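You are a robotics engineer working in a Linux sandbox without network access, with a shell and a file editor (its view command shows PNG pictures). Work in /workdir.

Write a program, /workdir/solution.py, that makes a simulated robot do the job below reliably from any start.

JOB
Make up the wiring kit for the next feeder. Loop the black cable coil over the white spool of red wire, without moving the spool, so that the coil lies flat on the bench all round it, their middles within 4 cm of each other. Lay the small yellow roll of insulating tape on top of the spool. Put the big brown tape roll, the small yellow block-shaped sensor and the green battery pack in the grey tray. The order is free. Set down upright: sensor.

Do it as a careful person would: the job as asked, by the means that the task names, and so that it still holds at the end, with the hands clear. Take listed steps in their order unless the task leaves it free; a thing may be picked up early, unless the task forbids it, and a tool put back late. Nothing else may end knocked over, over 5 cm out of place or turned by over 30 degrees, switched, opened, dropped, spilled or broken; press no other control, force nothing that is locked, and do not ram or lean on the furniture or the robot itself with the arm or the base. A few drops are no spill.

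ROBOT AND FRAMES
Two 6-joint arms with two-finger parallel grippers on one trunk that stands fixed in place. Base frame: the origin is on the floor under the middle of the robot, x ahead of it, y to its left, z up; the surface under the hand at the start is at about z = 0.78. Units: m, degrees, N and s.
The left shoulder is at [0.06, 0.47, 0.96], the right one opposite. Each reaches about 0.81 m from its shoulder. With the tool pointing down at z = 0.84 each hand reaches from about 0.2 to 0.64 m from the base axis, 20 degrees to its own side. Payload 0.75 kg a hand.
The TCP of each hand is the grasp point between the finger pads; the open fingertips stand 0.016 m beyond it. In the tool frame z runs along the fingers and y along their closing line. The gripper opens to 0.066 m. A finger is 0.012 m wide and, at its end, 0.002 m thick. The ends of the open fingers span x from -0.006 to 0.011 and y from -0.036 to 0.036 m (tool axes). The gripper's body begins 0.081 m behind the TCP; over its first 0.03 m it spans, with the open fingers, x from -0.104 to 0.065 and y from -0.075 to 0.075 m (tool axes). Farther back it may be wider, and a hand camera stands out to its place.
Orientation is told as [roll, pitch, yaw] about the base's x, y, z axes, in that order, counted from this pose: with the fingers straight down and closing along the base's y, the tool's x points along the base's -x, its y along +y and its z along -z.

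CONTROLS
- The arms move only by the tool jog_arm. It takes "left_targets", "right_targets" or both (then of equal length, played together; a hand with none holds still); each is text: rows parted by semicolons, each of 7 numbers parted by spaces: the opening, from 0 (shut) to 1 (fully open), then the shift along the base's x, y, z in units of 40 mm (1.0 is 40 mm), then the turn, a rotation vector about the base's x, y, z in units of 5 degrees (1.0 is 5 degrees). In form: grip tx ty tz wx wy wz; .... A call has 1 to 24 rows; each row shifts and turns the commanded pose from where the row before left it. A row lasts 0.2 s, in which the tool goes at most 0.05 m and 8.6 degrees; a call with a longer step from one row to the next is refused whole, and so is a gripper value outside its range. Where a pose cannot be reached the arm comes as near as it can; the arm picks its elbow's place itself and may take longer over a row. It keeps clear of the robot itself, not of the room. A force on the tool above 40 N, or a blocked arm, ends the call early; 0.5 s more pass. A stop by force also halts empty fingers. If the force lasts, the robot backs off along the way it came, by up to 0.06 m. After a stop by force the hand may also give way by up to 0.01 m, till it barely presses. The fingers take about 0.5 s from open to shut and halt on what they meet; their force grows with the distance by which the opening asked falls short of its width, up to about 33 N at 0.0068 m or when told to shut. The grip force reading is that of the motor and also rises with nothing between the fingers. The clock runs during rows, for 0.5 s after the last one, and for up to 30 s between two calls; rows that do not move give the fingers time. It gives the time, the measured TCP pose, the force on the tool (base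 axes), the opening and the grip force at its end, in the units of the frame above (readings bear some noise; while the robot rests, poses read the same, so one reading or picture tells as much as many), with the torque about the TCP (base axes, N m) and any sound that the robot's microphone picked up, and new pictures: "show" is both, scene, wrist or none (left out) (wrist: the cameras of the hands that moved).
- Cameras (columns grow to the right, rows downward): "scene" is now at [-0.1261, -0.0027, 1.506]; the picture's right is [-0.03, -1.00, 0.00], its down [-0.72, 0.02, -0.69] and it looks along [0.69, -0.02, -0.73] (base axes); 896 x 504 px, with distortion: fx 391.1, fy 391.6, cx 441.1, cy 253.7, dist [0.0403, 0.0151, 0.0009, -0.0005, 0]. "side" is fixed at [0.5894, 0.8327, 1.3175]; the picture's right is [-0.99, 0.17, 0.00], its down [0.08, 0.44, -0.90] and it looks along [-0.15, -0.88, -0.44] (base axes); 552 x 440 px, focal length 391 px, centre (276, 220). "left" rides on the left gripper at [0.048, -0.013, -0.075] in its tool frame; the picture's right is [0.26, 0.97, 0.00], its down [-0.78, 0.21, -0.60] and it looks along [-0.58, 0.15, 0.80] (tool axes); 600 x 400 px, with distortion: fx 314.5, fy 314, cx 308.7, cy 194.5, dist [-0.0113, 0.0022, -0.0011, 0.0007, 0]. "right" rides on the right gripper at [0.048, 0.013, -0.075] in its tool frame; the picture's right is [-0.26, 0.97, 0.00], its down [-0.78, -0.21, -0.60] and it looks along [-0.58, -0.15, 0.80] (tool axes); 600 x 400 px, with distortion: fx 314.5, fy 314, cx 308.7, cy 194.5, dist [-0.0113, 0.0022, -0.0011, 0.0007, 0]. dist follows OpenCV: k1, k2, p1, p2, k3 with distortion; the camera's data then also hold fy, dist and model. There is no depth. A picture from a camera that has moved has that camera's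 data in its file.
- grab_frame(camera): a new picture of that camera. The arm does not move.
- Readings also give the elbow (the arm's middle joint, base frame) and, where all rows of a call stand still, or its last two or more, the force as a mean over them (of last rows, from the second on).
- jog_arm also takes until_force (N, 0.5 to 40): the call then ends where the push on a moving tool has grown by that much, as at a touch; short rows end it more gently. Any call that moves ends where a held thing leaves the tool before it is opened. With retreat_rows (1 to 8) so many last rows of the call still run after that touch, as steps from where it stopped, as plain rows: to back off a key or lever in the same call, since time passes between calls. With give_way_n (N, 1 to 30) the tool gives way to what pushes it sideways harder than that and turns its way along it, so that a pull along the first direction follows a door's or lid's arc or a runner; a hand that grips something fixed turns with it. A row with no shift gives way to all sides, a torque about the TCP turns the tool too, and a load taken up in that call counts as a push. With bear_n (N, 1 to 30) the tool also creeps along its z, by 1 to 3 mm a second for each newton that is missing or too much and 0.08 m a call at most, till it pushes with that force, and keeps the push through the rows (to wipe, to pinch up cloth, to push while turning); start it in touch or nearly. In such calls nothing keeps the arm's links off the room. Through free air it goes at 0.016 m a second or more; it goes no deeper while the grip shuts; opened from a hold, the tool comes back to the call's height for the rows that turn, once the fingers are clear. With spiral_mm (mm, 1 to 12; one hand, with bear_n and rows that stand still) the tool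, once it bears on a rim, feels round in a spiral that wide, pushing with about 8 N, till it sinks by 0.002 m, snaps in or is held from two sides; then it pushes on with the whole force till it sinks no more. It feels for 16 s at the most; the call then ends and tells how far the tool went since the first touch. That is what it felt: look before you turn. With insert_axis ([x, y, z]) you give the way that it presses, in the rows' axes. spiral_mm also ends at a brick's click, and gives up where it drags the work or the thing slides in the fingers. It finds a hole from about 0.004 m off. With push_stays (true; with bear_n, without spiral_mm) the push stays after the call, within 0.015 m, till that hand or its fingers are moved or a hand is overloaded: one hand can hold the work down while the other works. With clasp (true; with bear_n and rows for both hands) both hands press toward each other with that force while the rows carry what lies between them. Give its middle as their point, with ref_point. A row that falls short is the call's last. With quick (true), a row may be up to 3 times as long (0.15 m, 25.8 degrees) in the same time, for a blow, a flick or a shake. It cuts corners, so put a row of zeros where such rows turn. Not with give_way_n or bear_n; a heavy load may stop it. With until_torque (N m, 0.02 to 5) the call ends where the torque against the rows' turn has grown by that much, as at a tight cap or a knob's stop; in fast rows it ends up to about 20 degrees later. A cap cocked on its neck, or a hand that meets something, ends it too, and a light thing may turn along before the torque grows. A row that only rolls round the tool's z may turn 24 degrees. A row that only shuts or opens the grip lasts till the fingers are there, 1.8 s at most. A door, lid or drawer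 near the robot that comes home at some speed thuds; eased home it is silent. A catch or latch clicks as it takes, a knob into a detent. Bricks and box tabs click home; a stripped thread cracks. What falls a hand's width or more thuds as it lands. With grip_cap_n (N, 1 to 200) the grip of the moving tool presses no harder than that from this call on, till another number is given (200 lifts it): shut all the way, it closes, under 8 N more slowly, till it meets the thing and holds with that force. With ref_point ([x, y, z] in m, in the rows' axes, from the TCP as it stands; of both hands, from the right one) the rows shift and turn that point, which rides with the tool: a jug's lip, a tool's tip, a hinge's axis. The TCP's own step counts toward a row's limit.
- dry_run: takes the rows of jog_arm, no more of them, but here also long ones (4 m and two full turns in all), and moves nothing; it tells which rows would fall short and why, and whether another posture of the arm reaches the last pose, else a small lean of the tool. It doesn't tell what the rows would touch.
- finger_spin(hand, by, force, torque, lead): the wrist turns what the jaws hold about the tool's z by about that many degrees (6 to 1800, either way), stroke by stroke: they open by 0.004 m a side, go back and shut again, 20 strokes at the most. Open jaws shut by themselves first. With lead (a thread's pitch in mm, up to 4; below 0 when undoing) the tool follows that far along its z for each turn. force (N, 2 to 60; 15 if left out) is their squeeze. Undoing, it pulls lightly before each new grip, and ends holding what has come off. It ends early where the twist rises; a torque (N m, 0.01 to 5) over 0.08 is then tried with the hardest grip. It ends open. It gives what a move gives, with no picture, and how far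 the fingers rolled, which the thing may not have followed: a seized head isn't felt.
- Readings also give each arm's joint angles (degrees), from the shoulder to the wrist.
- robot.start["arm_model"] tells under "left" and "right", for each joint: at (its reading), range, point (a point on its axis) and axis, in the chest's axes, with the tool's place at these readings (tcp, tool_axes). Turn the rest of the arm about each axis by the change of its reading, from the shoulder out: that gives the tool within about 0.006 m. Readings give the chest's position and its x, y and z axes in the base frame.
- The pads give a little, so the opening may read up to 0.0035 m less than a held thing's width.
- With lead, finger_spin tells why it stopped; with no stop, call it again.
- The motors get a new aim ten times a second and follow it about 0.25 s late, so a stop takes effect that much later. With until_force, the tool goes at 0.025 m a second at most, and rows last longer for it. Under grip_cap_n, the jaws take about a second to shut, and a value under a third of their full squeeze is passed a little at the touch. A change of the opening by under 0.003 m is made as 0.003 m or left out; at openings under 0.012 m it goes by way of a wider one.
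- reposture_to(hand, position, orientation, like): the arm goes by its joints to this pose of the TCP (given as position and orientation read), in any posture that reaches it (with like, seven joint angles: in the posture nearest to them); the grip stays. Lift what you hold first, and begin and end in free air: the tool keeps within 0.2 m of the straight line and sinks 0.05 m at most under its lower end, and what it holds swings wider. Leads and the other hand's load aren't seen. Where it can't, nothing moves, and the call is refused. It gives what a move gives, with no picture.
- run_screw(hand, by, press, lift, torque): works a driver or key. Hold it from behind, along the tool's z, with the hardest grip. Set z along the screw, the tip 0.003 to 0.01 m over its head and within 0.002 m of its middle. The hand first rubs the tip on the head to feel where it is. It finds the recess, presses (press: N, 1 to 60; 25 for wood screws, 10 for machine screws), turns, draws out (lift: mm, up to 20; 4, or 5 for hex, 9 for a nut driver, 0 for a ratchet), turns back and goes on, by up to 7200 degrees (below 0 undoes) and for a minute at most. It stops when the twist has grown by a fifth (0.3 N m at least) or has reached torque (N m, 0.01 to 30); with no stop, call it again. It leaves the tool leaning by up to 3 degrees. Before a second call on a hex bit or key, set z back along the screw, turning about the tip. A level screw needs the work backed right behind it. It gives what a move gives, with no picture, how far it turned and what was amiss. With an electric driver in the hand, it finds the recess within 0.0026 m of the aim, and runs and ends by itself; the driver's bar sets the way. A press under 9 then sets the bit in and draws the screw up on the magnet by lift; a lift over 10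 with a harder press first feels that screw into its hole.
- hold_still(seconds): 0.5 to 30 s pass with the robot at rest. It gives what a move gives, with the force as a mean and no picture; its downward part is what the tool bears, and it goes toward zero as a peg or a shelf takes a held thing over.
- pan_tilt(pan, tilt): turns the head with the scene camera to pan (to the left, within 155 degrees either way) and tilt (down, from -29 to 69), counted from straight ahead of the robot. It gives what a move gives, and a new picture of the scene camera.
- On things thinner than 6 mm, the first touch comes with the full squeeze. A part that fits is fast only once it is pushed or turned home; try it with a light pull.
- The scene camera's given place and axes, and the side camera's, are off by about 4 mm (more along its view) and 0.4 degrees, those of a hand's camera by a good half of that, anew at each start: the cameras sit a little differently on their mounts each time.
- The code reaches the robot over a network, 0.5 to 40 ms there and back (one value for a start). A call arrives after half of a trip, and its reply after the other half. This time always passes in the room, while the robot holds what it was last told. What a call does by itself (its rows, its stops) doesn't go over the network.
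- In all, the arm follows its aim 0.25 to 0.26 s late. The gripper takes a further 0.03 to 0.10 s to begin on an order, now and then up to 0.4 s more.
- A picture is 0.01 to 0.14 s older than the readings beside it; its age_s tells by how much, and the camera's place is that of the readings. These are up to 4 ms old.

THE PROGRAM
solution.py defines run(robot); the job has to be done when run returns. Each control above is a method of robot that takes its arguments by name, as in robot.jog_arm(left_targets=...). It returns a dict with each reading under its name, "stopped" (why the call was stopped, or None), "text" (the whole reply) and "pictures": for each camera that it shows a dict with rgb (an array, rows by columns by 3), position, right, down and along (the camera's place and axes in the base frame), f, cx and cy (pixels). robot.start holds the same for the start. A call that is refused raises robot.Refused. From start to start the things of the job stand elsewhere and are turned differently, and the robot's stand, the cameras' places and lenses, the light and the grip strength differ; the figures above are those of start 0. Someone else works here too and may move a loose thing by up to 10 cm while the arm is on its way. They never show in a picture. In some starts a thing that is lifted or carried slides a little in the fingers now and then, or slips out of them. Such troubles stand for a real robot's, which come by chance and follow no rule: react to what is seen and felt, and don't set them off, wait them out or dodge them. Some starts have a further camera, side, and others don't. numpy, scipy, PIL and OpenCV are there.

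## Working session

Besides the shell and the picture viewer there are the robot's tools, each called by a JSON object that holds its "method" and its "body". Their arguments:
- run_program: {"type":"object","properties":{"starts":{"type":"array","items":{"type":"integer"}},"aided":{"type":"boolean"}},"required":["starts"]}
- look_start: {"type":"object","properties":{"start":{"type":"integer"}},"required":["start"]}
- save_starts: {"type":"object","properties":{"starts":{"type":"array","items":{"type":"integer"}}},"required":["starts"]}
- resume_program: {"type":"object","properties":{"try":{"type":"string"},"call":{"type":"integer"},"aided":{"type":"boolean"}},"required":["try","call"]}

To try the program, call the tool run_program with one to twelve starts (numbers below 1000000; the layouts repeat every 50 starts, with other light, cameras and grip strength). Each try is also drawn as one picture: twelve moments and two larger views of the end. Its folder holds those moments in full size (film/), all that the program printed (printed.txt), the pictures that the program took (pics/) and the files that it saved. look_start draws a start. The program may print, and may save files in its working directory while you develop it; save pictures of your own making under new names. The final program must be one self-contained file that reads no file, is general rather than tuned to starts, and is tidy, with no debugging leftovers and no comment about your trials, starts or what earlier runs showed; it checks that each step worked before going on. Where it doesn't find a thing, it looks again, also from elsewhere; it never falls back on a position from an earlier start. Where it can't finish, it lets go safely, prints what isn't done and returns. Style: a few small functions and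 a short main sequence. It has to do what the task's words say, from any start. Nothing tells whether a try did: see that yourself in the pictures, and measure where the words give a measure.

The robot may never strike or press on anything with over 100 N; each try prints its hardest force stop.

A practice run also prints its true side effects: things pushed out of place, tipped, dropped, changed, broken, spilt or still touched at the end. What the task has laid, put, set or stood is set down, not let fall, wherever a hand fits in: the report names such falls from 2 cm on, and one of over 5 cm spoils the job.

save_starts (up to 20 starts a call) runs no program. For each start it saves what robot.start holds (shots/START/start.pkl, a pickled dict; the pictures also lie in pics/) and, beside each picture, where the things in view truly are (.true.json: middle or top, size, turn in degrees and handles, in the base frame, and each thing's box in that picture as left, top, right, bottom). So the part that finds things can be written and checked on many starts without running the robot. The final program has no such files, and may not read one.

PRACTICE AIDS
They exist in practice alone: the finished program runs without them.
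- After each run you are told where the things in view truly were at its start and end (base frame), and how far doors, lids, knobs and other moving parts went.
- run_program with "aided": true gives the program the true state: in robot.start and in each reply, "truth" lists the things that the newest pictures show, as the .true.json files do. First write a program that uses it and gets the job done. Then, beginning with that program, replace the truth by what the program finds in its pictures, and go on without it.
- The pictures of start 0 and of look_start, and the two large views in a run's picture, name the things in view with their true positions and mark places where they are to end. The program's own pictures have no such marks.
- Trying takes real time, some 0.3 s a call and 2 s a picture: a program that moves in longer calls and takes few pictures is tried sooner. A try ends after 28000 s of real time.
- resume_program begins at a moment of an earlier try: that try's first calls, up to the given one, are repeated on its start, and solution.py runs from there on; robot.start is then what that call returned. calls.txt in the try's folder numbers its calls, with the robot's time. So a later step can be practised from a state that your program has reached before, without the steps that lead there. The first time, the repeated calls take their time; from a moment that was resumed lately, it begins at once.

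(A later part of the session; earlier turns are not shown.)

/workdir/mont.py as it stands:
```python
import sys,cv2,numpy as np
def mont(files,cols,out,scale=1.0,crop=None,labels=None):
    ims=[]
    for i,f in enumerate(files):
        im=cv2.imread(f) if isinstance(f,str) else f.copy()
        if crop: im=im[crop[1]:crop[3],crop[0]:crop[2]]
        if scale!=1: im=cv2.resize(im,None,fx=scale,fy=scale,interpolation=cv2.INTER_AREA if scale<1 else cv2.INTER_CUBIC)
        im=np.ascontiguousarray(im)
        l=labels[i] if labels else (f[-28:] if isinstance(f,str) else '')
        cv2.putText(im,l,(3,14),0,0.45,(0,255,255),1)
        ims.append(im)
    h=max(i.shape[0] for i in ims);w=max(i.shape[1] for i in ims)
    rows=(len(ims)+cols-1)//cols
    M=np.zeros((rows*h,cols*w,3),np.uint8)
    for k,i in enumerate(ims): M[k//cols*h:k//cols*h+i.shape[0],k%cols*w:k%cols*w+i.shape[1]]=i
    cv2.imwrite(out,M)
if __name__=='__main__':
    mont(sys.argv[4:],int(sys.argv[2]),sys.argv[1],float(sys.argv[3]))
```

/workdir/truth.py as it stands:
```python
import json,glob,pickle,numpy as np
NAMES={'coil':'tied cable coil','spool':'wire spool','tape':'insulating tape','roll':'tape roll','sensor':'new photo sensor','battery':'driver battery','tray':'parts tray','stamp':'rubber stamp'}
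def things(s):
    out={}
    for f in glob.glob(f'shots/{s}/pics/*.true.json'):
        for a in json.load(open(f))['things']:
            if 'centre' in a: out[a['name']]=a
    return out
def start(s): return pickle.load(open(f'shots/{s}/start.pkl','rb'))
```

View /workdir/v/a.png

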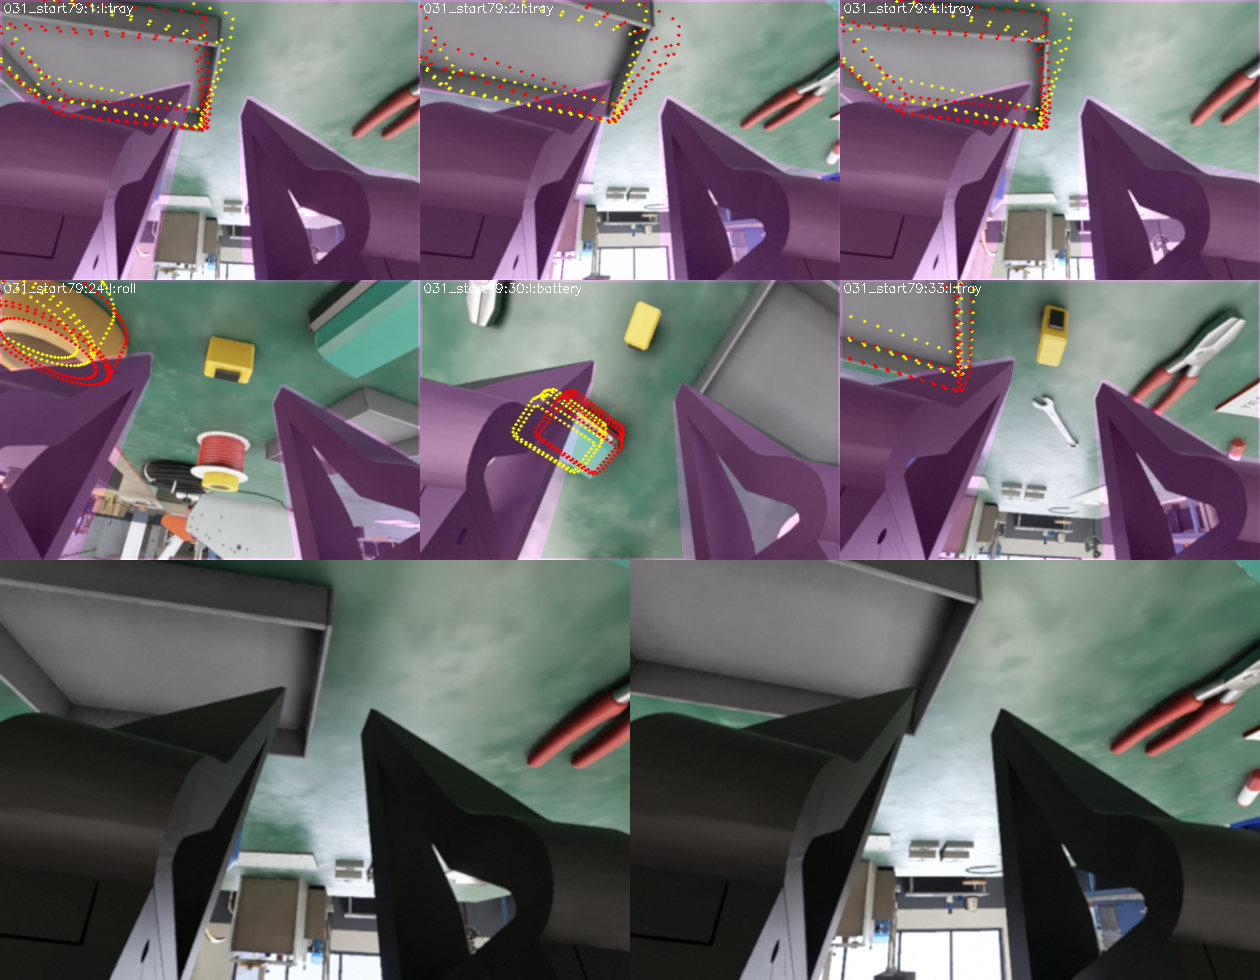

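```bash
cd /workdir; wc -l src/*.py; cat src/e_world.py
```

```text
   94 src/a_geometry.py
  126 src/b_shapes.py
  219 src/c_vision.py
   76 src/d_build.py
  124 src/e_world.py
   55 src/exp2.py
  258 src/f_find.py
  315 src/g_plan.py
  127 src/h_arm.py
  368 src/i_job.py
   24 src/kin0.py
   81 src/z_dev.py
 1867 total
# ---------------------------------------------------------------- knowing

class World:
    """One Kalman filter for the things' poses, the arms' joint offsets and the errors of the camera mounts."""

    def __init__(self, reply):
        self.reply = reply
        blocks = [*SIDES, *(camera + " camera" for camera in (*SIDES, "scene")), *SHAPES]
        self.slots = {block: slice(6 * k, 6 * k + 6) for k, block in enumerate(blocks)}
        self.state, self.covariance = np.zeros(6 * len(blocks)), np.zeros((6 * len(blocks),) * 2)
        self.poses, self.holders, self.casts = {}, {}, {}
        self.seen_from_head, self.disturbed = set(), set()
        for side in SIDES:
            self.loosen(side, np.diag([1.3, 0.6, 0.6, 3, 1.3, 2.7])**2)
            self.loosen(side + " camera", doubt(0.0022, 0.0022, 0.25, 0.25))
        self.loosen("scene camera", doubt(0.004, 0.006, 0.4, 0.4))

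    def loosen(self, block, covariance):
        self.covariance[self.slots[block], self.slots[block]] += covariance

    def assume(self, name, pose, covariance, holder=None):
        """Starts a thing afresh; the pose of a held thing is given in the tool frame."""
        slot = self.slots[name]
        self.covariance[slot], self.covariance[:, slot], self.state[slot] = 0, 0, 0
        self.loosen(name, covariance)
        self.poses[name], self.holders[name] = pose, holder
        self.seen_from_head.discard(name)

    def forget(self, name):
        self.poses.pop(name, None)
        self.holders.pop(name, None)
        self.disturbed.add(name)

    def offsets(self, side):
        return self.state[self.slots[side]]

    def width(self, side):
        return self.reply[side + "_gripper_width"]

    def tool(self, side, state=None):
        """Where a hand truly is."""
        state = self.state if state is None else state
        return tool_at(side, joints_for(side, read_pose(self.reply, side)) + state[self.slots[side]])

    def pose(self, name, state=None):
        """Where a thing, or the fingers of a hand, truly are."""
        state = self.state if state is None else state
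        if name in SIDES:
            return self.tool(name, state)
        if name not in self.poses:
            raise Setback(f"the {name} is lost from sight")
        pose = stepped(self.poses[name], state[self.slots[name]])
        return self.tool(self.holders[name], state) @ pose if self.holders[name] else pose

    def layout(self):
        return {name: self.pose(name) for name in self.poses}

    def camera(self, camera, state=None):
        state = self.state if state is None else state
        picture = self.reply["pictures"][camera]
        axes = Rotation.from_matrix(np.column_stack([picture[key] for key in ("right", "down", "along")])).as_matrix()
        pose = rigid(picture["position"], axes) @ stepped(np.eye(4), state[self.slots[camera + " camera"]])
        return self.tool(camera, state) @ inverse(read_pose(self.reply, camera)) @ pose if camera in SIDES else pose

    def others(self, name):
        return [(SHAPES[other], self.pose(other)) for other in self.poses if other != name]

    def view(self, camera, masked=True):
        view = View(self.reply["pictures"][camera], camera, self.casts.get(camera, 1))
        self.aim(view, masked)
        return view

    def aim(self, view, masked=True):
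        """Gives a view of the latest reply the camera's best known place."""
        if view.name in SIDES:
            parts = finger_corners(self.tool(view.name), self.width(view.name))
        else:
            parts = [corners for side in SIDES for corners in arm_corners(side, self.tool(side), self.width(side))]
        view.set_camera(self.camera(view.name), parts if masked else [])

    def expectation(self, view, name):
        """How a thing's pose in a view depends on the state, and the covariance of that pose."""
        pose, slopes = self.pose(name), np.zeros((6, len(self.state)))
        for block in {name, view.name + " camera", view.name, self.holders.get(name)} & set(self.slots):
            for k in range(len(self.state))[self.slots[block]]:
                state = self.state.copy()
                state[k] += 1e-5
                apparent = view.camera @ inverse(self.camera(view.name, state)) @ self.pose(name, state)
                slopes[:, k] = step_between(pose, apparent) / 1e-5
        if view.name in (name, self.holders.get(name)):
            play = doubt(0.0005, 0.0005, 0.3, 0.3)
        else:
            play = doubt(0.0012, 0.0012, 0.4, 0.4)
        return slopes, slopes @ self.covariance @ slopes.T + play

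    def learn(self, view, name, shape, start, least_match, spans=(4, 3, 2, 2)):
        """Fits a thing to a view from the start pose on, and takes the result into the filter."""
        slopes, covariance = self.expectation(view, name)
        expected, information = self.pose(name), inverse(covariance)
        sighting = fit(view, shape, start, information, [] if name in SIDES else self.others(name), spans, expected)
        if sighting.match >= least_match:
            gain = self.covariance @ slopes.T @ information
            self.state += gain @ step_between(expected, sighting.pose)
            self.covariance -= gain @ (covariance - inverse(information + sighting.information)) @ gain.T
            self.aim(view)
            if view.name == "scene":
                self.seen_from_head.add(name)
        return sighting

    def calibrate_colours(self, camera):
        """Finds a camera's colour cast from the robot's own grey parts in its picture."""
        view = self.view(camera)
        if camera in SIDES:
            cast = view.image[cv2.erode(1 - view.clear, np.ones((25, 25)), borderValue=0) > 0].mean(0) / FINGER_COLOUR
        else:
            cast = np.median(view.image[view.nearest(view.project(DECK))], 0) / DECK_COLOUR
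        self.casts[camera] = np.clip(cast / cast.mean(), 0.8, 1.25)**0.75

    def calibrate_hand_camera(self, side):
        """Finds the camera's place on the hand from the fingertips in its picture."""
        view = self.view(side, masked=False)
        return self.learn(view, side, fingertips(self.width(side)), self.tool(side), 0.15, (24, 16, 10, 6, 4, 3, 2))
```

```bash
cd /workdir; cat src/f_find.py
```

```text
# ---------------------------------------------------------------- finding

SEARCH_ORDER = ("spool", "coil", "roll", "tape", "tray", "stamp", "battery", "sensor")
BENCH_TILES = [(x, y) for x in (0.27, 0.47, 0.67) for y in (-0.5, -0.3, -0.1, 0.1, 0.3, 0.5)]
MAY_TOPPLE = ("sensor", "battery", "roll", "tape")
LEAST_MATCH, FAIR_MATCH, GOOD_MATCH, SURE_MATCH = 0.25, 0.36, 0.45, 0.6
WIDE_DOUBT = doubt(0.02, 0.004, 0.6, 20)


def lies_round(name, pose):
    """Whether a thing looks the same however it is turned on the bench."""
    return name in ROUND and abs(pose[2, 2]) > 0.7


def in_tray(world, pose):
    return "tray" in world.poses and outside_rectangle((inverse(world.pose("tray")) @ pose)[:2, 3], TRAY_INSIDE) < 0


def support_level(world, name, pose):
    """Height of what a thing at this place rests on."""
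    if name == "tape" and "spool" in world.poses and apart(pose, world.pose("spool")) < 0.045:
        return BENCH + SPOOL_HEIGHT
    return BENCH + TRAY_FLOOR * (name != "tray" and in_tray(world, pose))


def middle_of(name, pose):
    return apply(pose, UP[None] * BULKS[name][4] / 2)[0]


def centred(name, pose, place=(0, 0)):
    """The pose shifted so that the thing's middle is over a place."""
    return shifted(pose, np.r_[place - middle_of(name, pose)[:2], 0])


def set_on(name, pose, level):
    """The pose turned to rest on its lowest face, at this level."""
    sides = np.vstack([pose[:3, :3].T, -pose[:3, :3].T])
    rotation = Rotation.align_vectors([UP], [sides[sides[:, 2].argmax()]])[0].as_matrix() @ pose[:3, :3]
    return centred(name, rigid(UP * (level - (SHAPES[name].corners @ rotation[2]).min()), rotation), middle_of(name, pose)[:2])


def overlaps(world, name, pose):
    """Whether a thing could not be at this pose for the others; a box is not looked for within a ring."""
    _, _, inside, outside, height, _ = BULKS[name]
    core = circle(max(outside - inside, 0) / 2, height / 2, 16 * (name in MAY_TOPPLE))
    points, middle = apply(pose, np.vstack([SHAPES[name].points, core])), rigid(middle_of(name, pose))
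    return any(distance_to(other, place, points).min() < -0.0055
               or (name in BOXES and lies_round(other, place) and apart(middle, place) < BULKS[other][3] + 0.006)
               for other, place in world.layout().items() if other != name)


def quality(sighting):
    return sighting.match * min(1, sighting.shown / 0.4)


def fits_near(world, view, name, guess, covariance, yaws):
    """The best fits within 2 cm of a guess."""
    others, shape = world.others(name), SHAPES[name]
    starts = [pose for _, pose in search(view, shape, guess, 0.02, [0] if lies_round(name, guess) else yaws, others, 2)]
    return [fit(view, shape, pose, inverse(covariance), others, view.spans[-6:]) for pose in starts]


def all_rests(world, name, pose):
    """A thing at the same place on each of its faces."""
    place, level = middle_of(name, pose)[:2], support_level(world, name, pose)
    rotations = turn("XY", (0, 90, -90, 0, 0, 180), (0, 0, 0, 90, -90, 0))[:3 if name in ROUND else 6]
    return [centred(name, set_on(name, rigid(rotation=rotation), level), place) for rotation in rotations]


def best_anywhere(world, view, name, guesses, covariance):
    """The best fit within 11 cm of any of the guesses that is clear of the other things; a disturbed thing may have toppled."""
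    def best(poses, yaws):
        sightings = [each for pose in poses for each in fits_near(world, view, name, pose, covariance, yaws)]
        return max((each for each in sightings if not overlaps(world, name, each.pose)), key=quality, default=Sighting(guesses[0]))

    yaws = [0] if lies_round(name, guesses[0]) else np.arange(0, 180, 15 if name == "tray" or view.name in SIDES else 36)
    found = [entry for guess in guesses for entry in search(view, SHAPES[name], guess, 0.11, yaws, count=4)]
    poses = [pose for _, pose in sorted(found, key=lambda entry: -entry[0])]
    plain = best([pose for pose in poses if not overlaps(world, name, pose)][:5], np.arange(-45, 46, 15))
    if name not in MAY_TOPPLE or name not in world.disturbed or quality(plain) > 0.65:
        return plain
    fallen = best([each for pose in poses[:2] for each in all_rests(world, name, pose)], YAWS[:12])
    return fallen if quality(fallen) > quality(plain) + 0.1 else plain


def start_afresh(world, view, name, sighting):
    pose = set_on(name, sighting.pose, support_level(world, name, sighting.pose))
    world.assume(name, pose, doubt(0.02, 0.0005, 0.3, 0.1 if lies_round(name, pose) else 20))
    world.learn(view, name, SHAPES[name], sighting.pose, LEAST_MATCH)


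def find(world, view, name, least=FAIR_MATCH):
    """Searches the whole bench for a thing, takes it in if it fits at least so well, and tells how well it does."""
    guesses = [standing(x, y, BENCH) for x, y in BENCH_TILES]
    if name == "tape" and "spool" in world.poses:
        guesses.append(shifted(world.pose("spool"), UP * SPOOL_HEIGHT))
    sighting = best_anywhere(world, view, name, guesses, WIDE_DOUBT)
    if quality(sighting) >= least:
        start_afresh(world, view, name, sighting)
    return quality(sighting)


def share_in_sight(world, view, name):
    """The share of a thing's outline that a view should show."""
    outline = Outline(view, SHAPES[name], world.pose(name), world.others(name))
    return outline.weight @ view.clear[view.nearest(outline.pixels)] / outline.whole


def change(name, before, after):
    """The step between two poses of a thing, leaving out what does not show."""
    step = step_between(before, after)
    step[3:] -= before[:3, 2] * (before[:3, 2] @ step[3:]) * (name in ROUND)
    return step


def likeliest(name, sightings, expected, covariance, loose):
    """The best of the fits that were made with the loose covariance, and whether it is a surprise; a surprise has to fit better."""
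    def surprise(sighting):
        step, spread = change(name, expected, sighting.pose), inverse(inverse(loose) + sighting.information)
        return min(step @ inverse(covariance + spread) @ step / 30, 1)

    best = max(sightings, key=lambda sighting: quality(sighting) - 0.18 * surprise(sighting))
    return best, surprise(best) == 1


def verdict(name, before, after):
    step = change(name, before, after)
    return "moved" if np.linalg.norm(step[:3]) > 0.009 or np.degrees(np.linalg.norm(step[3:])) > 9 else "there"


def track(world, view, name):
    """Follows a thing that stands somewhere: 'there', 'moved', 'gone' or 'hidden'."""
    expected, share = world.pose(name), share_in_sight(world, view, name)
    if share < 0.25 or (view.name in SIDES and np.linalg.norm(expected[:3, 3] - view.eye) > 0.3):
        return "hidden"
    covariance = world.expectation(view, name)[1]
    loose = covariance + doubt(0.015, 0, 0, 15)
    sightings = [fit(view, SHAPES[name], expected, inverse(loose), world.others(name), view.spans)]
    sightings += fits_near(world, view, name, expected, loose, (-12, 0, 12))
    if max(each.match for each in sightings) < (GOOD_MATCH if share > 0.75 else LEAST_MATCH):
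        sightings.append(best_anywhere(world, view, name, [expected], loose))
    sighting, surprising = likeliest(name, sightings, expected, covariance, loose)
    if quality(sighting) < FAIR_MATCH if surprising else sighting.match < LEAST_MATCH:
        return "gone" if share > 0.5 and sightings[0].match < 0.2 else "hidden"
    if surprising:
        start_afresh(world, view, name, sighting)
        return verdict(name, expected, sighting.pose)
    if view.name in SIDES or name not in world.seen_from_head:
        world.learn(view, name, SHAPES[name], sighting.pose, LEAST_MATCH)
    return "there"


def way_up_in_doubt(world, name, watched):
    """Whether this is a sensor that seems to have toppled, or one that is about to be taken once more."""
    return (name == "sensor" and name in world.disturbed and not world.holders[name]
            and (name == watched or tilt_of(world.pose(name)) > 60))


def check_way_up(world, view, name):
    """Tells from the colours of its faces whether a thing rests on the face it is thought to: 'there' or 'moved'."""
    expected, others = world.pose(name), world.others(name)

    def merit(sighting):
        return quality(sighting) * paint_match(view, SHAPES[name], sighting.pose, others)**2

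    present = fit(view, SHAPES[name], expected, inverse(WIDE_DOUBT), others, view.spans[-3:])
    best = max((sighting for rest in all_rests(world, name, expected)
                for sighting in fits_near(world, view, name, rest, WIDE_DOUBT, YAWS[:12])), key=merit)
    if best.shown < 0.6 or merit(best) < merit(present) + 0.07:
        return "there"
    start_afresh(world, view, name, best)
    return verdict(name, expected, best.pose)


def grip_doubt(held, scale):
    """Covariance of a thing in the fingers: it slides along the pads and pivots between them."""
    lever = np.eye(6)
    lever[:3, 3:] = np.cross(np.eye(3), held[:3, 3]).T
    return lever @ np.diag(np.r_[0.002, 0.0007, 0.002, np.radians([2.5, 3, 2.5])] * scale)**2 @ lever.T


def slips(held, rises, pivots, slides):
    """Poses that a thing may slip to in the fingers, and how far off each is, with a millimetre as a degree.

    Anything may pivot between the pads and slide along them; the coil's far side may also rise or sink.
    """
    rises, pivots, slides = grid(rises, pivots, slides)
    tangent = unit(np.cross(held[:3, 2], PAD - held[:3, 3]))
    rotations = turn("Y", pivots) @ Rotation.from_rotvec(np.radians(rises)[:, None] * tangent).as_matrix()
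    return rigid(PAD + slides[:, None] * UP, rotations) @ shifted(held, -PAD), np.linalg.norm([rises, pivots, slides * 1000], axis=0)


def track_held(world, view, name):
    """Follows a thing in the fingers with the hand's camera: 'there', 'moved' or 'hidden'."""
    if view.name == "scene" or name == "coil":
        return "hidden"
    side, expected, covariance = world.holders[name], world.pose(name), world.expectation(view, name)[1]
    tool = world.tool(side)
    held, axes = inverse(tool) @ expected, np.kron(np.eye(2), tool[:3, :3])
    loose = covariance + axes @ grip_doubt(held, 4) @ axes.T

    def fit_from(pose):
        return fit(view, SHAPES[name], pose, inverse(loose), world.others(name), view.spans)

    sightings = [fit_from(expected)]
    if sightings[0].match < 0.6 or sightings[0].shown < 0.2:
        sightings += map(fit_from, tool @ slips(held, 0, (-36, -18, 0, 18, 36), (0.002, 0.012))[0])
    sighting, surprising = likeliest(name, sightings, expected, covariance, loose)
    if sighting.match < LEAST_MATCH or sighting.shown < 0.15:
        return "hidden"
    if surprising:
        held = inverse(tool) @ sighting.pose
        world.assume(name, held, grip_doubt(held, 2.5), side)
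    world.learn(view, name, SHAPES[name], sighting.pose, LEAST_MATCH)
    return verdict(name, expected, sighting.pose)


def coil_contrast(view, poses):
    """For each pose of the coil: how much blacker the picture is just within its outline than just beyond it."""
    middles = apply(poses, circle(COIL_MIDDLE, 0.025, 96))
    across = unit(np.cross(np.roll(middles, 1, 1) - np.roll(middles, -1, 1), middles - view.eye))
    inside, outside = (view.nearest(view.project(np.hstack([middles + across * radius, middles - across * radius])))
                       for radius in (COIL_TUBE - 0.0055, COIL_TUBE + 0.0055))
    free = view.clear[inside] * view.clear[outside]
    return np.sum(free * (view.colours[BLACK][inside] - view.colours[BLACK][outside]), 1) / (free.sum(1) + 10)


def track_held_coil(world, head_view, hand_view):
    """Follows the coil as it sags and pivots in the fingers: 'there' or 'moved'."""
    side, expected = world.holders["coil"], world.pose("coil")
    tool = world.tool(side)
    poses, sizes = slips(inverse(tool) @ expected, np.arange(-84, 85, 3), np.arange(-45, 46, 3), np.arange(-0.008, 0.013, 0.004))
    best = np.argmax(coil_contrast(head_view, tool @ poses) + coil_contrast(hand_view, tool @ poses) - 0.1 * ramp(sizes, 0, 15))
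    if sizes[best] > 5:
        world.assume("coil", poses[best], grip_doubt(poses[best], 1.5), side)
    world.learn(head_view, "coil", SHAPES["coil"], world.pose("coil"), LEAST_MATCH)
    return verdict("coil", expected, world.pose("coil"))


def take_in(world, side, watched):
    """Brings all things up to date from the head's and a hand's picture; tells what was seen of each.

    A thing counts as there if either camera says so, but the watched one must not be missed by the hand's camera.
    """
    views = world.view("scene"), world.view(side)
    news = {"coil": track_held_coil(world, *views)} if world.holders.get("coil") == side else {}
    for view in views:
        world.aim(view)
        for name in [name for name in SEARCH_ORDER if name in world.poses]:
            seen = track_held(world, view, name) if world.holders[name] else track(world, view, name)
            if view.name == side and seen in ("there", "moved") and way_up_in_doubt(world, name, watched):
                seen = "moved" if check_way_up(world, view, name) == "moved" else seen
            if (name, view.name, seen) == (watched, side, "gone"):
                news[name] = seen
            news[name] = max(seen, news.get(name, seen), key=("hidden", "gone", "there", "moved").index)
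    return news
```

```bash
cd /workdir; cat src/i_job.py; cat dev.py; cat src/z_dev.py
```

```text
# ---------------------------------------------------------------- handling

def look(arm, watched=None):
    arm.take_pictures()
    if arm.has_lost_load():
        raise Setback(f"the {arm.load} slipped out of the fingers")
    if arm.load:
        arm.world.loosen(arm.load, grip_doubt(arm.world.poses[arm.load], 0.4))
    return take_in(arm.world, arm.side, watched)


def confirm(arm, names, allowed, watched=None):
    """Looks, and makes sure that these things are where they were."""
    news = look(arm, watched)
    for name in names:
        if news[name] not in allowed:
            if news[name] != "moved":
                arm.world.forget(name)
            raise Setback(f"the {name} is not where it was ({news[name]})")


def clear_of_things(arm, tool):
    """The pose, raised until the hand is well clear of everything."""
    obstacles, points = obstacles_for(arm.world.layout(), arm.load), arm.points()
    while clearance(obstacles, apply(tool, points)) < 0.018:
        tool = shifted(tool, UP * 0.005)
    return tool


def finger_depth(name, pose, tool):
    """How far the fingertips reach below the top of a thing."""
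    return apply(pose, SHAPES[name].corners)[:, 2].max() - apply(tool, hand_points(FULL_OPENING)[0])[:, 2].min()


def above(name, pose, tool, margin):
    return shifted(tool, UP * (finger_depth(name, pose, tool) + margin))


def pick_up(arm, name, plan):
    world = arm.world

    def grasp():
        return world.pose(name) @ plan.grasp

    arm.set_opening(plan.width + ROOM_TO_TAKE)
    arm.travel(clear_of_things(arm, viewpoint(grasp(), 0.11)), 0.01)
    confirm(arm, [name], ("there",), watched=name)
    arm.move(above(name, world.pose(name), grasp(), 0.012), 0.004)
    confirm(arm, [name], ("there", "hidden"))
    arm.move(above(name, world.pose(name), grasp(), 0.008), pace=0.01)
    world.disturbed.add(name)
    arm.move(grasp(), pace=0.008, tries=2)
    confirm(arm, [name], ("there", "hidden", "gone"))
    arm.move(grasp(), tries=3)
    off = step_between(np.eye(4), inverse(grasp()) @ arm.tool)
    if np.linalg.norm(off[:3]) > 0.007:
        raise Setback(f"the fingers did not get round the {name}")
    arm.set_opening(0)
    if not -0.007 < world.width(arm.side) - plan.width < 0.006:
        world.forget(name)
        raise Setback(f"the fingers did not close on the {name}")
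    held = inverse(plan.grasp @ stepped(np.eye(4), off * [1, 0, 1, 0, 1, 0]))
    world.assume(name, held, grip_doubt(held, 1), arm.side)
    world.loosen(arm.side, np.diag([0.05, 0.15, 0.15, 0.3, 0.3, 0.3])**2)


def lift(arm):
    """Raises the load, and sees how it has settled in the fingers."""
    high = arm.raised(arm.tool)
    arm.move(shifted(arm.tool, UP * min(high[2, 3] - arm.tool[2, 3], 0.03)), 0.01, 0.008, 2)
    arm.move(high, 0.012, tries=2)
    arm.world.loosen(arm.load, grip_doubt(arm.world.poses[arm.load], 1))
    look(arm)


def lift_firmly(arm):
    """Lifts the load; if it has slid toward the fingertips, it is set back to be taken again."""
    name, world = arm.load, arm.world
    origin, tool = world.pose(name), arm.tool
    lift(arm)
    if finger_depth(name, origin, origin @ inverse(world.pose(name)) @ arm.tool) < 0.68 * finger_depth(name, origin, tool):
        lower(arm, origin)
        let_go(arm)
        raise Setback(f"the {name} slid in the fingers")


def low_side(coil):
    """The lowest point of a coil's middle line, in its own frame."""
    return unit(coil[..., 2:3, :3] * [-1, -1, 0]) * COIL_MIDDLE + UP * 0.025


def plan_setting_down(arm, to_bench):
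    """The goal for the load, which may land at a tilt and settle flat between the pads; the coil lands on its low side."""
    name, layout = arm.load, arm.world.layout()
    held = inverse(arm.tool) @ layout[name]

    def arrival(grasps):
        low = low_side(grasps @ held)
        return shifted(grasps, (low - apply(grasps @ held, low))[..., 0, :] * (name == "coil"))

    def plan_to(layout, name, goals, angles=np.arange(-8, 9, 4)):
        rises = np.union1d(angles, np.arange(20, 170 - tilt_of(held), 10)) if name == "coil" else 0
        settled, sizes = slips(held, rises, angles, 0)
        grasps, widths = inverse(settled), np.full(len(sizes), arm.world.width(arm.side))
        costs = np.where(sizes < 2 * angles.max(), (sizes * 2 / angles.max())**2, sizes / 15)
        return best_placing(layout, name, arm.side, grasps, widths, costs, goals, arrival(grasps))

    plan = NO_PLAN if to_bench else best_route(layout, name, plan_to)
    if plan.goal is None:
        plan = plan_to(layout, name, bench_goals(layout, name, resting(name, layout[name])), np.arange(-40, 41, 10))
    if plan.goal is None:
        raise Setback(f"there is no way to set the {name} down")
    return plan.goal @ arrival(plan.grasp) @ held


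def carry(arm, to_bench=False):
    """Brings the load over its goal, and returns that goal."""
    name = arm.load
    for attempt in range(5):
        goal = plan_setting_down(arm, to_bench)
        hover = shifted(goal @ inverse(arm.world.pose(name)) @ arm.tool, UP * RISES.get(name, 0.065))
        if attempt and arm.miss(hover) < 0.02 * attempt:
            arm.move(hover)
            return goal
        arm.travel(hover)
        look(arm)
    raise Setback(f"the {name} did not get over its place")


def lower(arm, goal):
    """Lowers the load to its goal, which goes with the spool or tray that it belongs to, and on until it rests."""
    name, world = arm.load, arm.world
    bases = {base: world.pose(base) for base in world.poses if base == BASES[name] and apart(goal, world.pose(base)) < 0.12}

    def tool(height):
        place = next((world.pose(base) @ inverse(before) @ goal for base, before in bases.items()), goal)
        return shifted(place @ inverse(world.pose(name)) @ arm.tool, UP * height)

    for height in (RISES.get(name, 0.065) * 0.7, 0.012):
        arm.move(tool(height), pace=0.01, tries=2)
        confirm(arm, [*bases, name], ("there", "hidden"))
        arm.move(tool(height), pace=0.01, tries=2)
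        if apart(arm.tool, tool(0)) > 0.011:
            raise Setback(f"the {name} is not over its place")
    arm.move(tool(0.004), pace=0.005, tries=2)
    if name == "coil":
        lay_flat(arm)
    press_home(arm)


def lay_flat(arm):
    """Lets the coil down about its low side, so that it turns back between the pads."""
    pose, tool = arm.world.pose("coil"), arm.tool
    low, pad = apply(pose, low_side(pose))[0], apply(tool, PAD[None])[0]
    back = Rotation.align_vectors([UP], [pose[:3, 2]])[0].as_rotvec()
    turns = Rotation.from_rotvec(np.linspace(0, 1, 7)[1:, None] * back).as_matrix()
    tools = shifted(tool, turns @ (pad - low) + low - pad)
    arm.follow(joints_for(arm.side, tools), 0.008)
    held = inverse(tools[-1]) @ rigid(low - turns[-1] @ low, turns[-1]) @ pose
    arm.world.assume("coil", held, grip_doubt(held, 1), arm.side)


def press_home(arm):
    """Sinks in small steps until the load, or a fingertip, rests."""
    level, stalls = support_level(arm.world, arm.load, arm.world.pose(arm.load)), 0

    def gap():
        return apply(arm.tool, arm.points())[:, 2].min() - level

    while stalls < np.clip(gap() / 0.003, 1, 3) and gap() > -0.008:
        before = arm.tool
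        arm.follow(arm.line(before, shifted(before, -UP * 0.004)), 0.003)
        stalls = stalls + 1 if before[2, 3] - arm.tool[2, 3] < 0.0015 else 0
    if gap() > 0.014:
        raise Setback(f"the {arm.load} is caught on something")


def let_go(arm):
    name, world = arm.load, arm.world
    pose, tool = world.pose(name), arm.tool
    world.assume(name, set_on(name, pose, support_level(world, name, pose)), doubt(0.004, 0.0005, 0.3, 0.1 if name in ROUND else 4))
    arm.set_opening(world.width(arm.side) + ROOM_TO_LEAVE + 0.001)
    arm.move(above(name, pose, tool, 0.02), 0.008, 0.01, 4)
    arm.move(clear_of_things(arm, viewpoint(tool, 0.1)), 0.015, tries=2)
    arm.set_opening(FULL_OPENING)
    confirm(arm, [name], ("there", "moved"))


def move_thing(arm, name, plan):
    pick_up(arm, name, plan)
    lift_firmly(arm)
    lower(arm, carry(arm))
    let_go(arm)


def nudge(arm, name, plan):
    """Pushes a thing along with the shut fingertips."""
    world, way = arm.world, plan.goal[:3, 3] - arm.world.pose(name)[:3, 3]
    arm.set_opening(0)
    arm.travel(clear_of_things(arm, viewpoint(world.pose(name) @ plan.grasp, 0.08)), 0.01)
    confirm(arm, [name], ("there", "hidden"))
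    start = world.pose(name) @ plan.grasp
    arm.move(above(name, world.pose(name), start, 0.012), 0.004)
    arm.move(start, pace=0.008, tries=3)
    arm.move(shifted(start, way), 0.004, 0.008, 3)
    world.assume(name, shifted(world.pose(name), way - unit(way) * RUN_UP), doubt(0.008, 0.0005, 0.3, 0.1))
    arm.move(clear_of_things(arm, viewpoint(arm.tool, 0.1)), 0.015, tries=2)
    confirm(arm, [name], ("there", "moved"))


def recover(arm):
    """After a setback: notes a lost load, and frees and raises an empty hand."""
    arm.rest()
    if arm.has_lost_load():
        arm.world.forget(arm.load)
    if arm.load == "tray":
        let_go(arm)
    if not arm.load and not arm.parked:
        if arm.grip == 0:
            arm.set_opening(arm.world.width(arm.side) + ROOM_TO_LEAVE)
        arm.move(arm.raised(arm.tool), 0.012, 0.01, 3)


def give_up(arm):
    """Sets the load on the bench or, failing that, on whatever lies under it."""
    try:
        lift(arm)
        lower(arm, carry(arm, to_bench=True))
    except Setback:
        with contextlib.suppress(Setback):
            press_home(arm)
    let_go(arm)


# ---------------------------------------------------------------- the job

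MOST_STEPS, MOST_TRIES = 45, 7
LOOKOUTS = [(side, rigid([x, sign * y, 1.03], turn("Y", tilt) @ FINGERS_DOWN)) for side, sign in zip(SIDES, (1, -1))
            for x, y, tilt in ((0.35, 0.45, 10), (0.3, 0.25, 20), (0.35, 0.15, 10), (0.2, 0.05, 0))]
WORDS = {"tape": "the insulating tape is not on the spool", "coil": "the coil is not round the spool",
         "roll": "the tape roll is not in the tray", "sensor": "the sensor is not upright in the tray",
         "battery": "the battery pack is not in the tray"}


class Job:
    def __init__(self, robot):
        self.robot, self.world = robot, World(robot.start)
        self.arms = {side: Arm(robot, self.world, side) for side in SIDES}
        self.tries, self.surveyed = collections.Counter(), False
        for camera in ("scene", *SIDES):
            self.world.calibrate_colours(camera)
        for side in SIDES:
            self.world.calibrate_hand_camera(side)

    def missing(self):
        return [name for name in SEARCH_ORDER if name not in self.world.poses and name != "stamp"]

    def not_done(self):
        return [name for name in BASES if self.world.holders.get(name) or not is_in_place(self.world.layout(), name)]

    def survey(self, doubted=()):
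        """Looks over the bench with the head, then with the hands for what is doubted or was not made out."""
        world, qualities = self.world, {}
        for arm in self.arms.values():
            arm.park()
        world.reply = self.robot.pan_tilt(pan=0, tilt=50)
        view = world.view("scene")
        for name in SEARCH_ORDER:
            if name in world.poses and not world.holders[name] and (name in doubted or track(world, view, name) == "gone"):
                world.forget(name)
            if name not in world.poses:
                qualities[name] = find(world, view, name)
        unsure = [name for name in qualities if name != "stamp" and (name in doubted or qualities[name] < 0.4 + 0.04 * self.tries[name])]
        for side, lookout in LOOKOUTS:
            unsure = [name for name in unsure if qualities[name] < SURE_MATCH]
            if unsure and not self.arms[side].load:
                arm = self.use(side)
                arm.travel(lookout, 0.02)
                arm.set_opening(FULL_OPENING)
                arm.take_pictures()
                view = world.view(side)
                for name in unsure:
                    qualities[name] = max(qualities[name], find(world, view, name, max(qualities[name], FAIR_MATCH)))
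        self.surveyed = True

    def use(self, side):
        """One arm, with the other out of its way."""
        self.arms["left" if side == "right" else "right"].park()
        return self.arms[side]

    def choose(self):
        """The next action, the thing that it is for and its plan; the tray and what is in it make room if need be."""
        layout, to_do = self.world.layout(), self.not_done()
        options = []
        if {"tray", "spool"} <= set(layout) and set(KIT) <= set(to_do) and tray_trouble(layout, layout["tray"]) > 1.5:
            options.append((self.shift_tray, "tray", lambda: plan_move(layout, "tray", tray_shift_goals(layout))))
        if "roll" not in to_do and set(BOXES) <= set(to_do):
            options.append((nudge, "roll", lambda: plan_nudge(layout)))
        options += [(move_thing, name, lambda name=name: best_route(layout, name, plan_move)) for name in to_do]
        options += [(move_thing, name, lambda name=name: plan_box(layout, name, goals_for(layout, name), plan_move, np.inf))
                    for name in BOXES if to_do == [OTHER_BOX[name]]]
        for action, name, make_plan in options:
            plan = make_plan() if self.tries[name] < MOST_TRIES else NO_PLAN
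            if plan.goal is not None:
                return action, name, plan
        return None, None, NO_PLAN

    def shift_tray(self, arm, name, plan):
        """Drags the empty tray, and only once, so that it stays near its place."""
        pick_up(arm, name, plan)
        self.tries[name] = MOST_TRIES
        arm.move(shifted(plan.goal @ inverse(self.world.pose(name)) @ arm.tool, UP * 0.003), 0.003, 0.008, 3)
        let_go(arm)

    def resume(self, arm):
        """Goes on with a load that is still in the hand."""
        self.use(arm.side)
        self.tries[arm.load] += 0.5
        if self.tries[arm.load] > MOST_TRIES + 1:
            return give_up(arm)
        lift(arm)
        lower(arm, carry(arm, to_bench=self.tries[arm.load] % 3 == 0))
        let_go(arm)

    def step(self):
        """Does the next thing there is to do; false when a fresh look shows nothing more."""
        if self.missing() and not self.surveyed:
            self.survey()
        holding = [arm for arm in self.arms.values() if arm.load]
        action, name, plan = (None, None, NO_PLAN) if holding else self.choose()
        surveyed, self.surveyed = self.surveyed, False
        if holding:
            self.resume(holding[0])
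        elif action:
            self.tries[name] += 1
            action(self.use(plan.side), name, plan)
        elif surveyed:
            return False
        else:
            self.survey(self.not_done())
        return True

    def recover(self):
        for arm in self.arms.values():
            with contextlib.suppress(Setback):
                recover(arm)

    def finish(self):
        """Empties the hands, takes them clear and says what is not done."""
        for arm in self.arms.values():
            with contextlib.suppress(Setback):
                if arm.load:
                    give_up(arm)
            with contextlib.suppress(Setback):
                arm.park()
        print("Not done: " + "; ".join(WORDS[name] for name in self.not_done()) if self.not_done() else "The kit is made up.")


def run(robot):
    job = Job(robot)
    for _ in range(MOST_STEPS):
        try:
            if not job.step():
                break
        except (Setback, robot.Refused, ValueError, LookupError) as setback:
            print("Setback:", setback)
            job.recover()
    job.finish()
import glob,pickle,json,time,cv2,numpy as np
exec(''.join(open(f).read() for f in sorted(glob.glob('/workdir/src/[a-y]_*.py'))))
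from truth import *
from mont import mont
def tpose(a): return standing(a['centre'][0],a['centre'][1],a['foot_top_z'][0],a['yaw'])
def draw(view,items,size=300,others=(),crop=True,gamma=.8):
    """items: list of (shape,pose,colour)"""
    px=np.vstack([view.project(apply(p,s.corners)) for s,p,_ in items]).clip([0,0],view.clear.shape[::-1])
    c=(px.min(0)+px.max(0))/2; h=np.ptp(px,axis=0).max()*.6+4
    k=size/2/h; W=(size,size)
    if not crop: k=size/view.clear.shape[1]; W=(size,int(view.clear.shape[0]*k)); o=np.zeros(2)
    else: o=size/2-k*c
    M=np.array([[k,0,o[0]],[0,k,o[1]]])
    im=view.image[:,:,::-1].clip(0,1)**gamma; im=im.copy(); im[view.clear==0]+=np.float32([.15,0,.15])
    im=(cv2.warpAffine(im,M,W,flags=cv2.INTER_CUBIC).clip(0,1)*255).astype('uint8')
    for s,p,col in items:
        ol=Outline(view,s,p,others)
        for q in ol.pixels: cv2.circle(im,tuple(((q*k+o)*8).clip(-1e5,1e5).astype(int)),8,col,-1,cv2.LINE_AA,3)
    return im
def load(run):
    L=pickle.load(open(glob.glob(f'/workdir/runs/{run}/log.pkl')[0],'rb')); return L
def world_at(L,i,k=1):
    import copy
    d=copy.deepcopy(L[i][k]); w=World.__new__(World); w.__dict__=d; d.setdefault('casts',{}); d.setdefault('disturbed',set(SHAPES))
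    for p in d['reply'].get('pictures',{}).values():
        if p['rgb'].ndim<3: p['rgb']=cv2.imdecode(p['rgb'],1)
    return w
def pic(w,cam,g=.6): return ((w.reply['pictures'][cam]['rgb'][:,:,::-1]/255)**g*255).astype('uint8')


# ================= development logger
import sys, pickle, time, traceback, copy
NAMES={'coil':'tied cable coil','spool':'wire spool','tape':'insulating tape','roll':'tape roll','sensor':'new photo sensor','battery':'driver battery','tray':'parts tray','stamp':'rubber stamp'}
LOG=[]; CALLS=[0]; _out=[None]
def say(*a): print(*a,file=_out[0],flush=True)
def _truth(world,name):
    a=[t for t in world.reply.get('truth',[]) if t['name']==NAMES[name] and 'centre' in t]
    return a[0] if a else None
def _err(world,name):
    a=_truth(world,name)
    if not a or name not in world.poses: return ''
    p=world.pose(name); c=apply(p,np.array([[0,0,BULKS[name][4]/2]]))[0]; e=np.round((c-a['centre'])*1000).astype(int)
    return f"e({e[0]},{e[1]},{e[2]}"+('' if name in ROUND else f",{wrapped(yaw_of(p)-a['yaw'],180):.0f}d")+(f" tilt {tilt_of(p):.0f}/{a['tilt']}" if a['tilt'] or tilt_of(p)>1.5 else '')+')'
_line=[]
def _wrap(fn,after=None,before=None):
    def g(*a,**k):
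        if before: before(*a,**k)
        r=fn(*a,**k)
        if after: after(r,*a,**k)
        return r
    return g
_q=[0,0]
def _note(r,*a): _q[:]=r.match,r.shown
likeliest=_wrap(likeliest,lambda r,*a:_note(r[0])); best_anywhere=_wrap(best_anywhere,_note); World.learn=_wrap(World.learn,_note)
def _tr(r,world,view,name,*a):
    if r!='hidden': _line.append(f"{name[:4]}@{view.name[0]}{'*' if world.holders.get(name) else ''}:{'' if r=='there' else r if isinstance(r,str) else 'found'}{_q[0]:.2f}/{_q[1]:.1f}"+(_err(world,name) if view.name!='scene' or r!='there' or world.holders.get(name) else ''))
track_held_coil=_wrap(track_held_coil,lambda r,w,v,h:_tr(r,w,v,'coil')); track=_wrap(track,_tr); check_way_up=_wrap(check_way_up,lambda r,w,v,n:(_line.append('WAYUP'),_tr(r,w,v,n))); track_held=_wrap(track_held,_tr); find=_wrap(find,_tr)
def _snap(world):
    return {k:(v if k=='reply' else copy.deepcopy(v)) for k,v in world.__dict__.items()}
def _flush(tag,world):
    say(f"  L{len(LOG)} c{CALLS[0]} t{world.reply['time']:.0f} {tag}",' '.join(_line)); _line.clear(); LOG.append((_pre[0],_snap(world)))
_pre=[None]
Arm.take_pictures=_wrap(Arm.take_pictures,lambda r,arm:_pre.__setitem__(0,_snap(arm.world)))
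look=_wrap(look,lambda r,arm,*a:_flush(arm.side[0],arm.world))
Job.survey=_wrap(Job.survey,lambda r,j,*a:_flush('survey',j.world),lambda j,*a:_pre.__setitem__(0,_snap(j.world)))
def _cr(r,arm,*a,**k): say(f'    goal c{CALLS[0]} {arm.load} held',(inverse(arm.tool)@arm.world.pose(arm.load))[:3,3].round(3),'sag',round(180-tilt_of(r@inverse(arm.world.pose(arm.load))@arm.tool)),'q',joints_for(arm.side,arm.tool).round(),'z',r[2,3].round(3))
carry=_wrap(carry,_cr)
def _pl(r,job):
    act,name,p=r; name=name if act!=nudge else 'NUDGE'
    if np.isfinite(p.cost):
        t=p.goal@p.grasp; say(f'PLAN {name} {p.side} cost {p.cost:.1f} tilt {(180-tilt_of(t))*-np.sign(t[2,0]):.0f} w {p.width:.3f} q',joints_for(p.side,t).round(),'goal',p.goal[:3,3].round(3))
    else: say('PLAN',name,'none')
Job.choose=_wrap(Job.choose,_pl)
def _mv(r,arm,goal,tolerance=.002,*a,**k):
    if arm.miss(goal)>tolerance*1.5 or VERBOSE:
        s=step_between(within_reach(arm.side,goal),arm.tool); say(f'    move c{CALLS[0]} tol {tolerance} miss',(s[:3]*1000).round(1),np.degrees(s[3:]).round(1),'F',arm.world.reply[arm.side+'_contact_force'])
VERBOSE=False
Arm.move=_wrap(Arm.move,_mv)
Arm.set_opening=_wrap(Arm.set_opening,lambda r,arm,o:say(f'    shut c{CALLS[0]} width',arm.world.width(arm.side),arm.world.reply[arm.side+'_grasp_force']) if o==0 else None)
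let_go=_wrap(let_go,None,lambda arm:say(f'    let go c{CALLS[0]} {arm.load} lowest {1000*(apply(arm.world.pose(arm.load),SHAPES[arm.load].corners)[:,2].min()-support_level(arm.world,arm.load,arm.world.pose(arm.load))):.1f} tilt {tilt_of(arm.world.pose(arm.load)):.1f} F',arm.world.reply[arm.side+'_contact_force'],arm.world.width(arm.side)))
_step=Job.step
def _st(self):
    try: return _step(self)
    except Setback: raise
    except Exception: say('CRASH',traceback.format_exc()); raise
Job.step=_st
TRACE=[]; ARMS={}
Arm.__init__=_wrap(Arm.__init__,lambda r,arm,*a:ARMS.__setitem__(arm.side,arm))
class _Robot:
    def __init__(self,robot): self.r=robot; self.start=robot.start; self.Refused=robot.Refused
    def __getattr__(self,k):
        def f(**a):
            CALLS[0]+=1; r=getattr(self.r,k)(**a)
            for s in SIDES:
                if s+'_targets' in a and s in ARMS: TRACE.append((CALLS[0],s,joints_for(s,read_pose(r,s)),ARMS[s].aim.copy(),r[s+'_contact_force'],ARMS[s].load,r[s+'_gripper_width'],bool(r.get('stopped'))))
            if r.get('stopped') or any(w in r.get('text','') for w in ('short','thud','sound')): say('    !!',CALLS[0],r.get('stopped'),[l for l in r['text'].split('\n') if any(w in l for w in ('short','thud','sound'))])
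            return r
        return f
_run=run
def run(robot):
    _out[0]=sys.stdout=open('out.txt','w'); t=time.process_time()
    try: _run(_Robot(robot))
    except Exception: say(traceback.format_exc())
    say('cpu',round(time.process_time()-t),'calls',CALLS[0],'looks',len(LOG))
    for pair in LOG:
        for d in pair:
            for p in d['reply'].get('pictures',{}).values():
                if isinstance(p['rgb'],np.ndarray) and p['rgb'].ndim==3: p['rgb']=cv2.imencode('.png',p['rgb'])[1]
    pickle.dump(TRACE,open('trace.pkl','wb')); pickle.dump(LOG,open('log.pkl','wb'))
```

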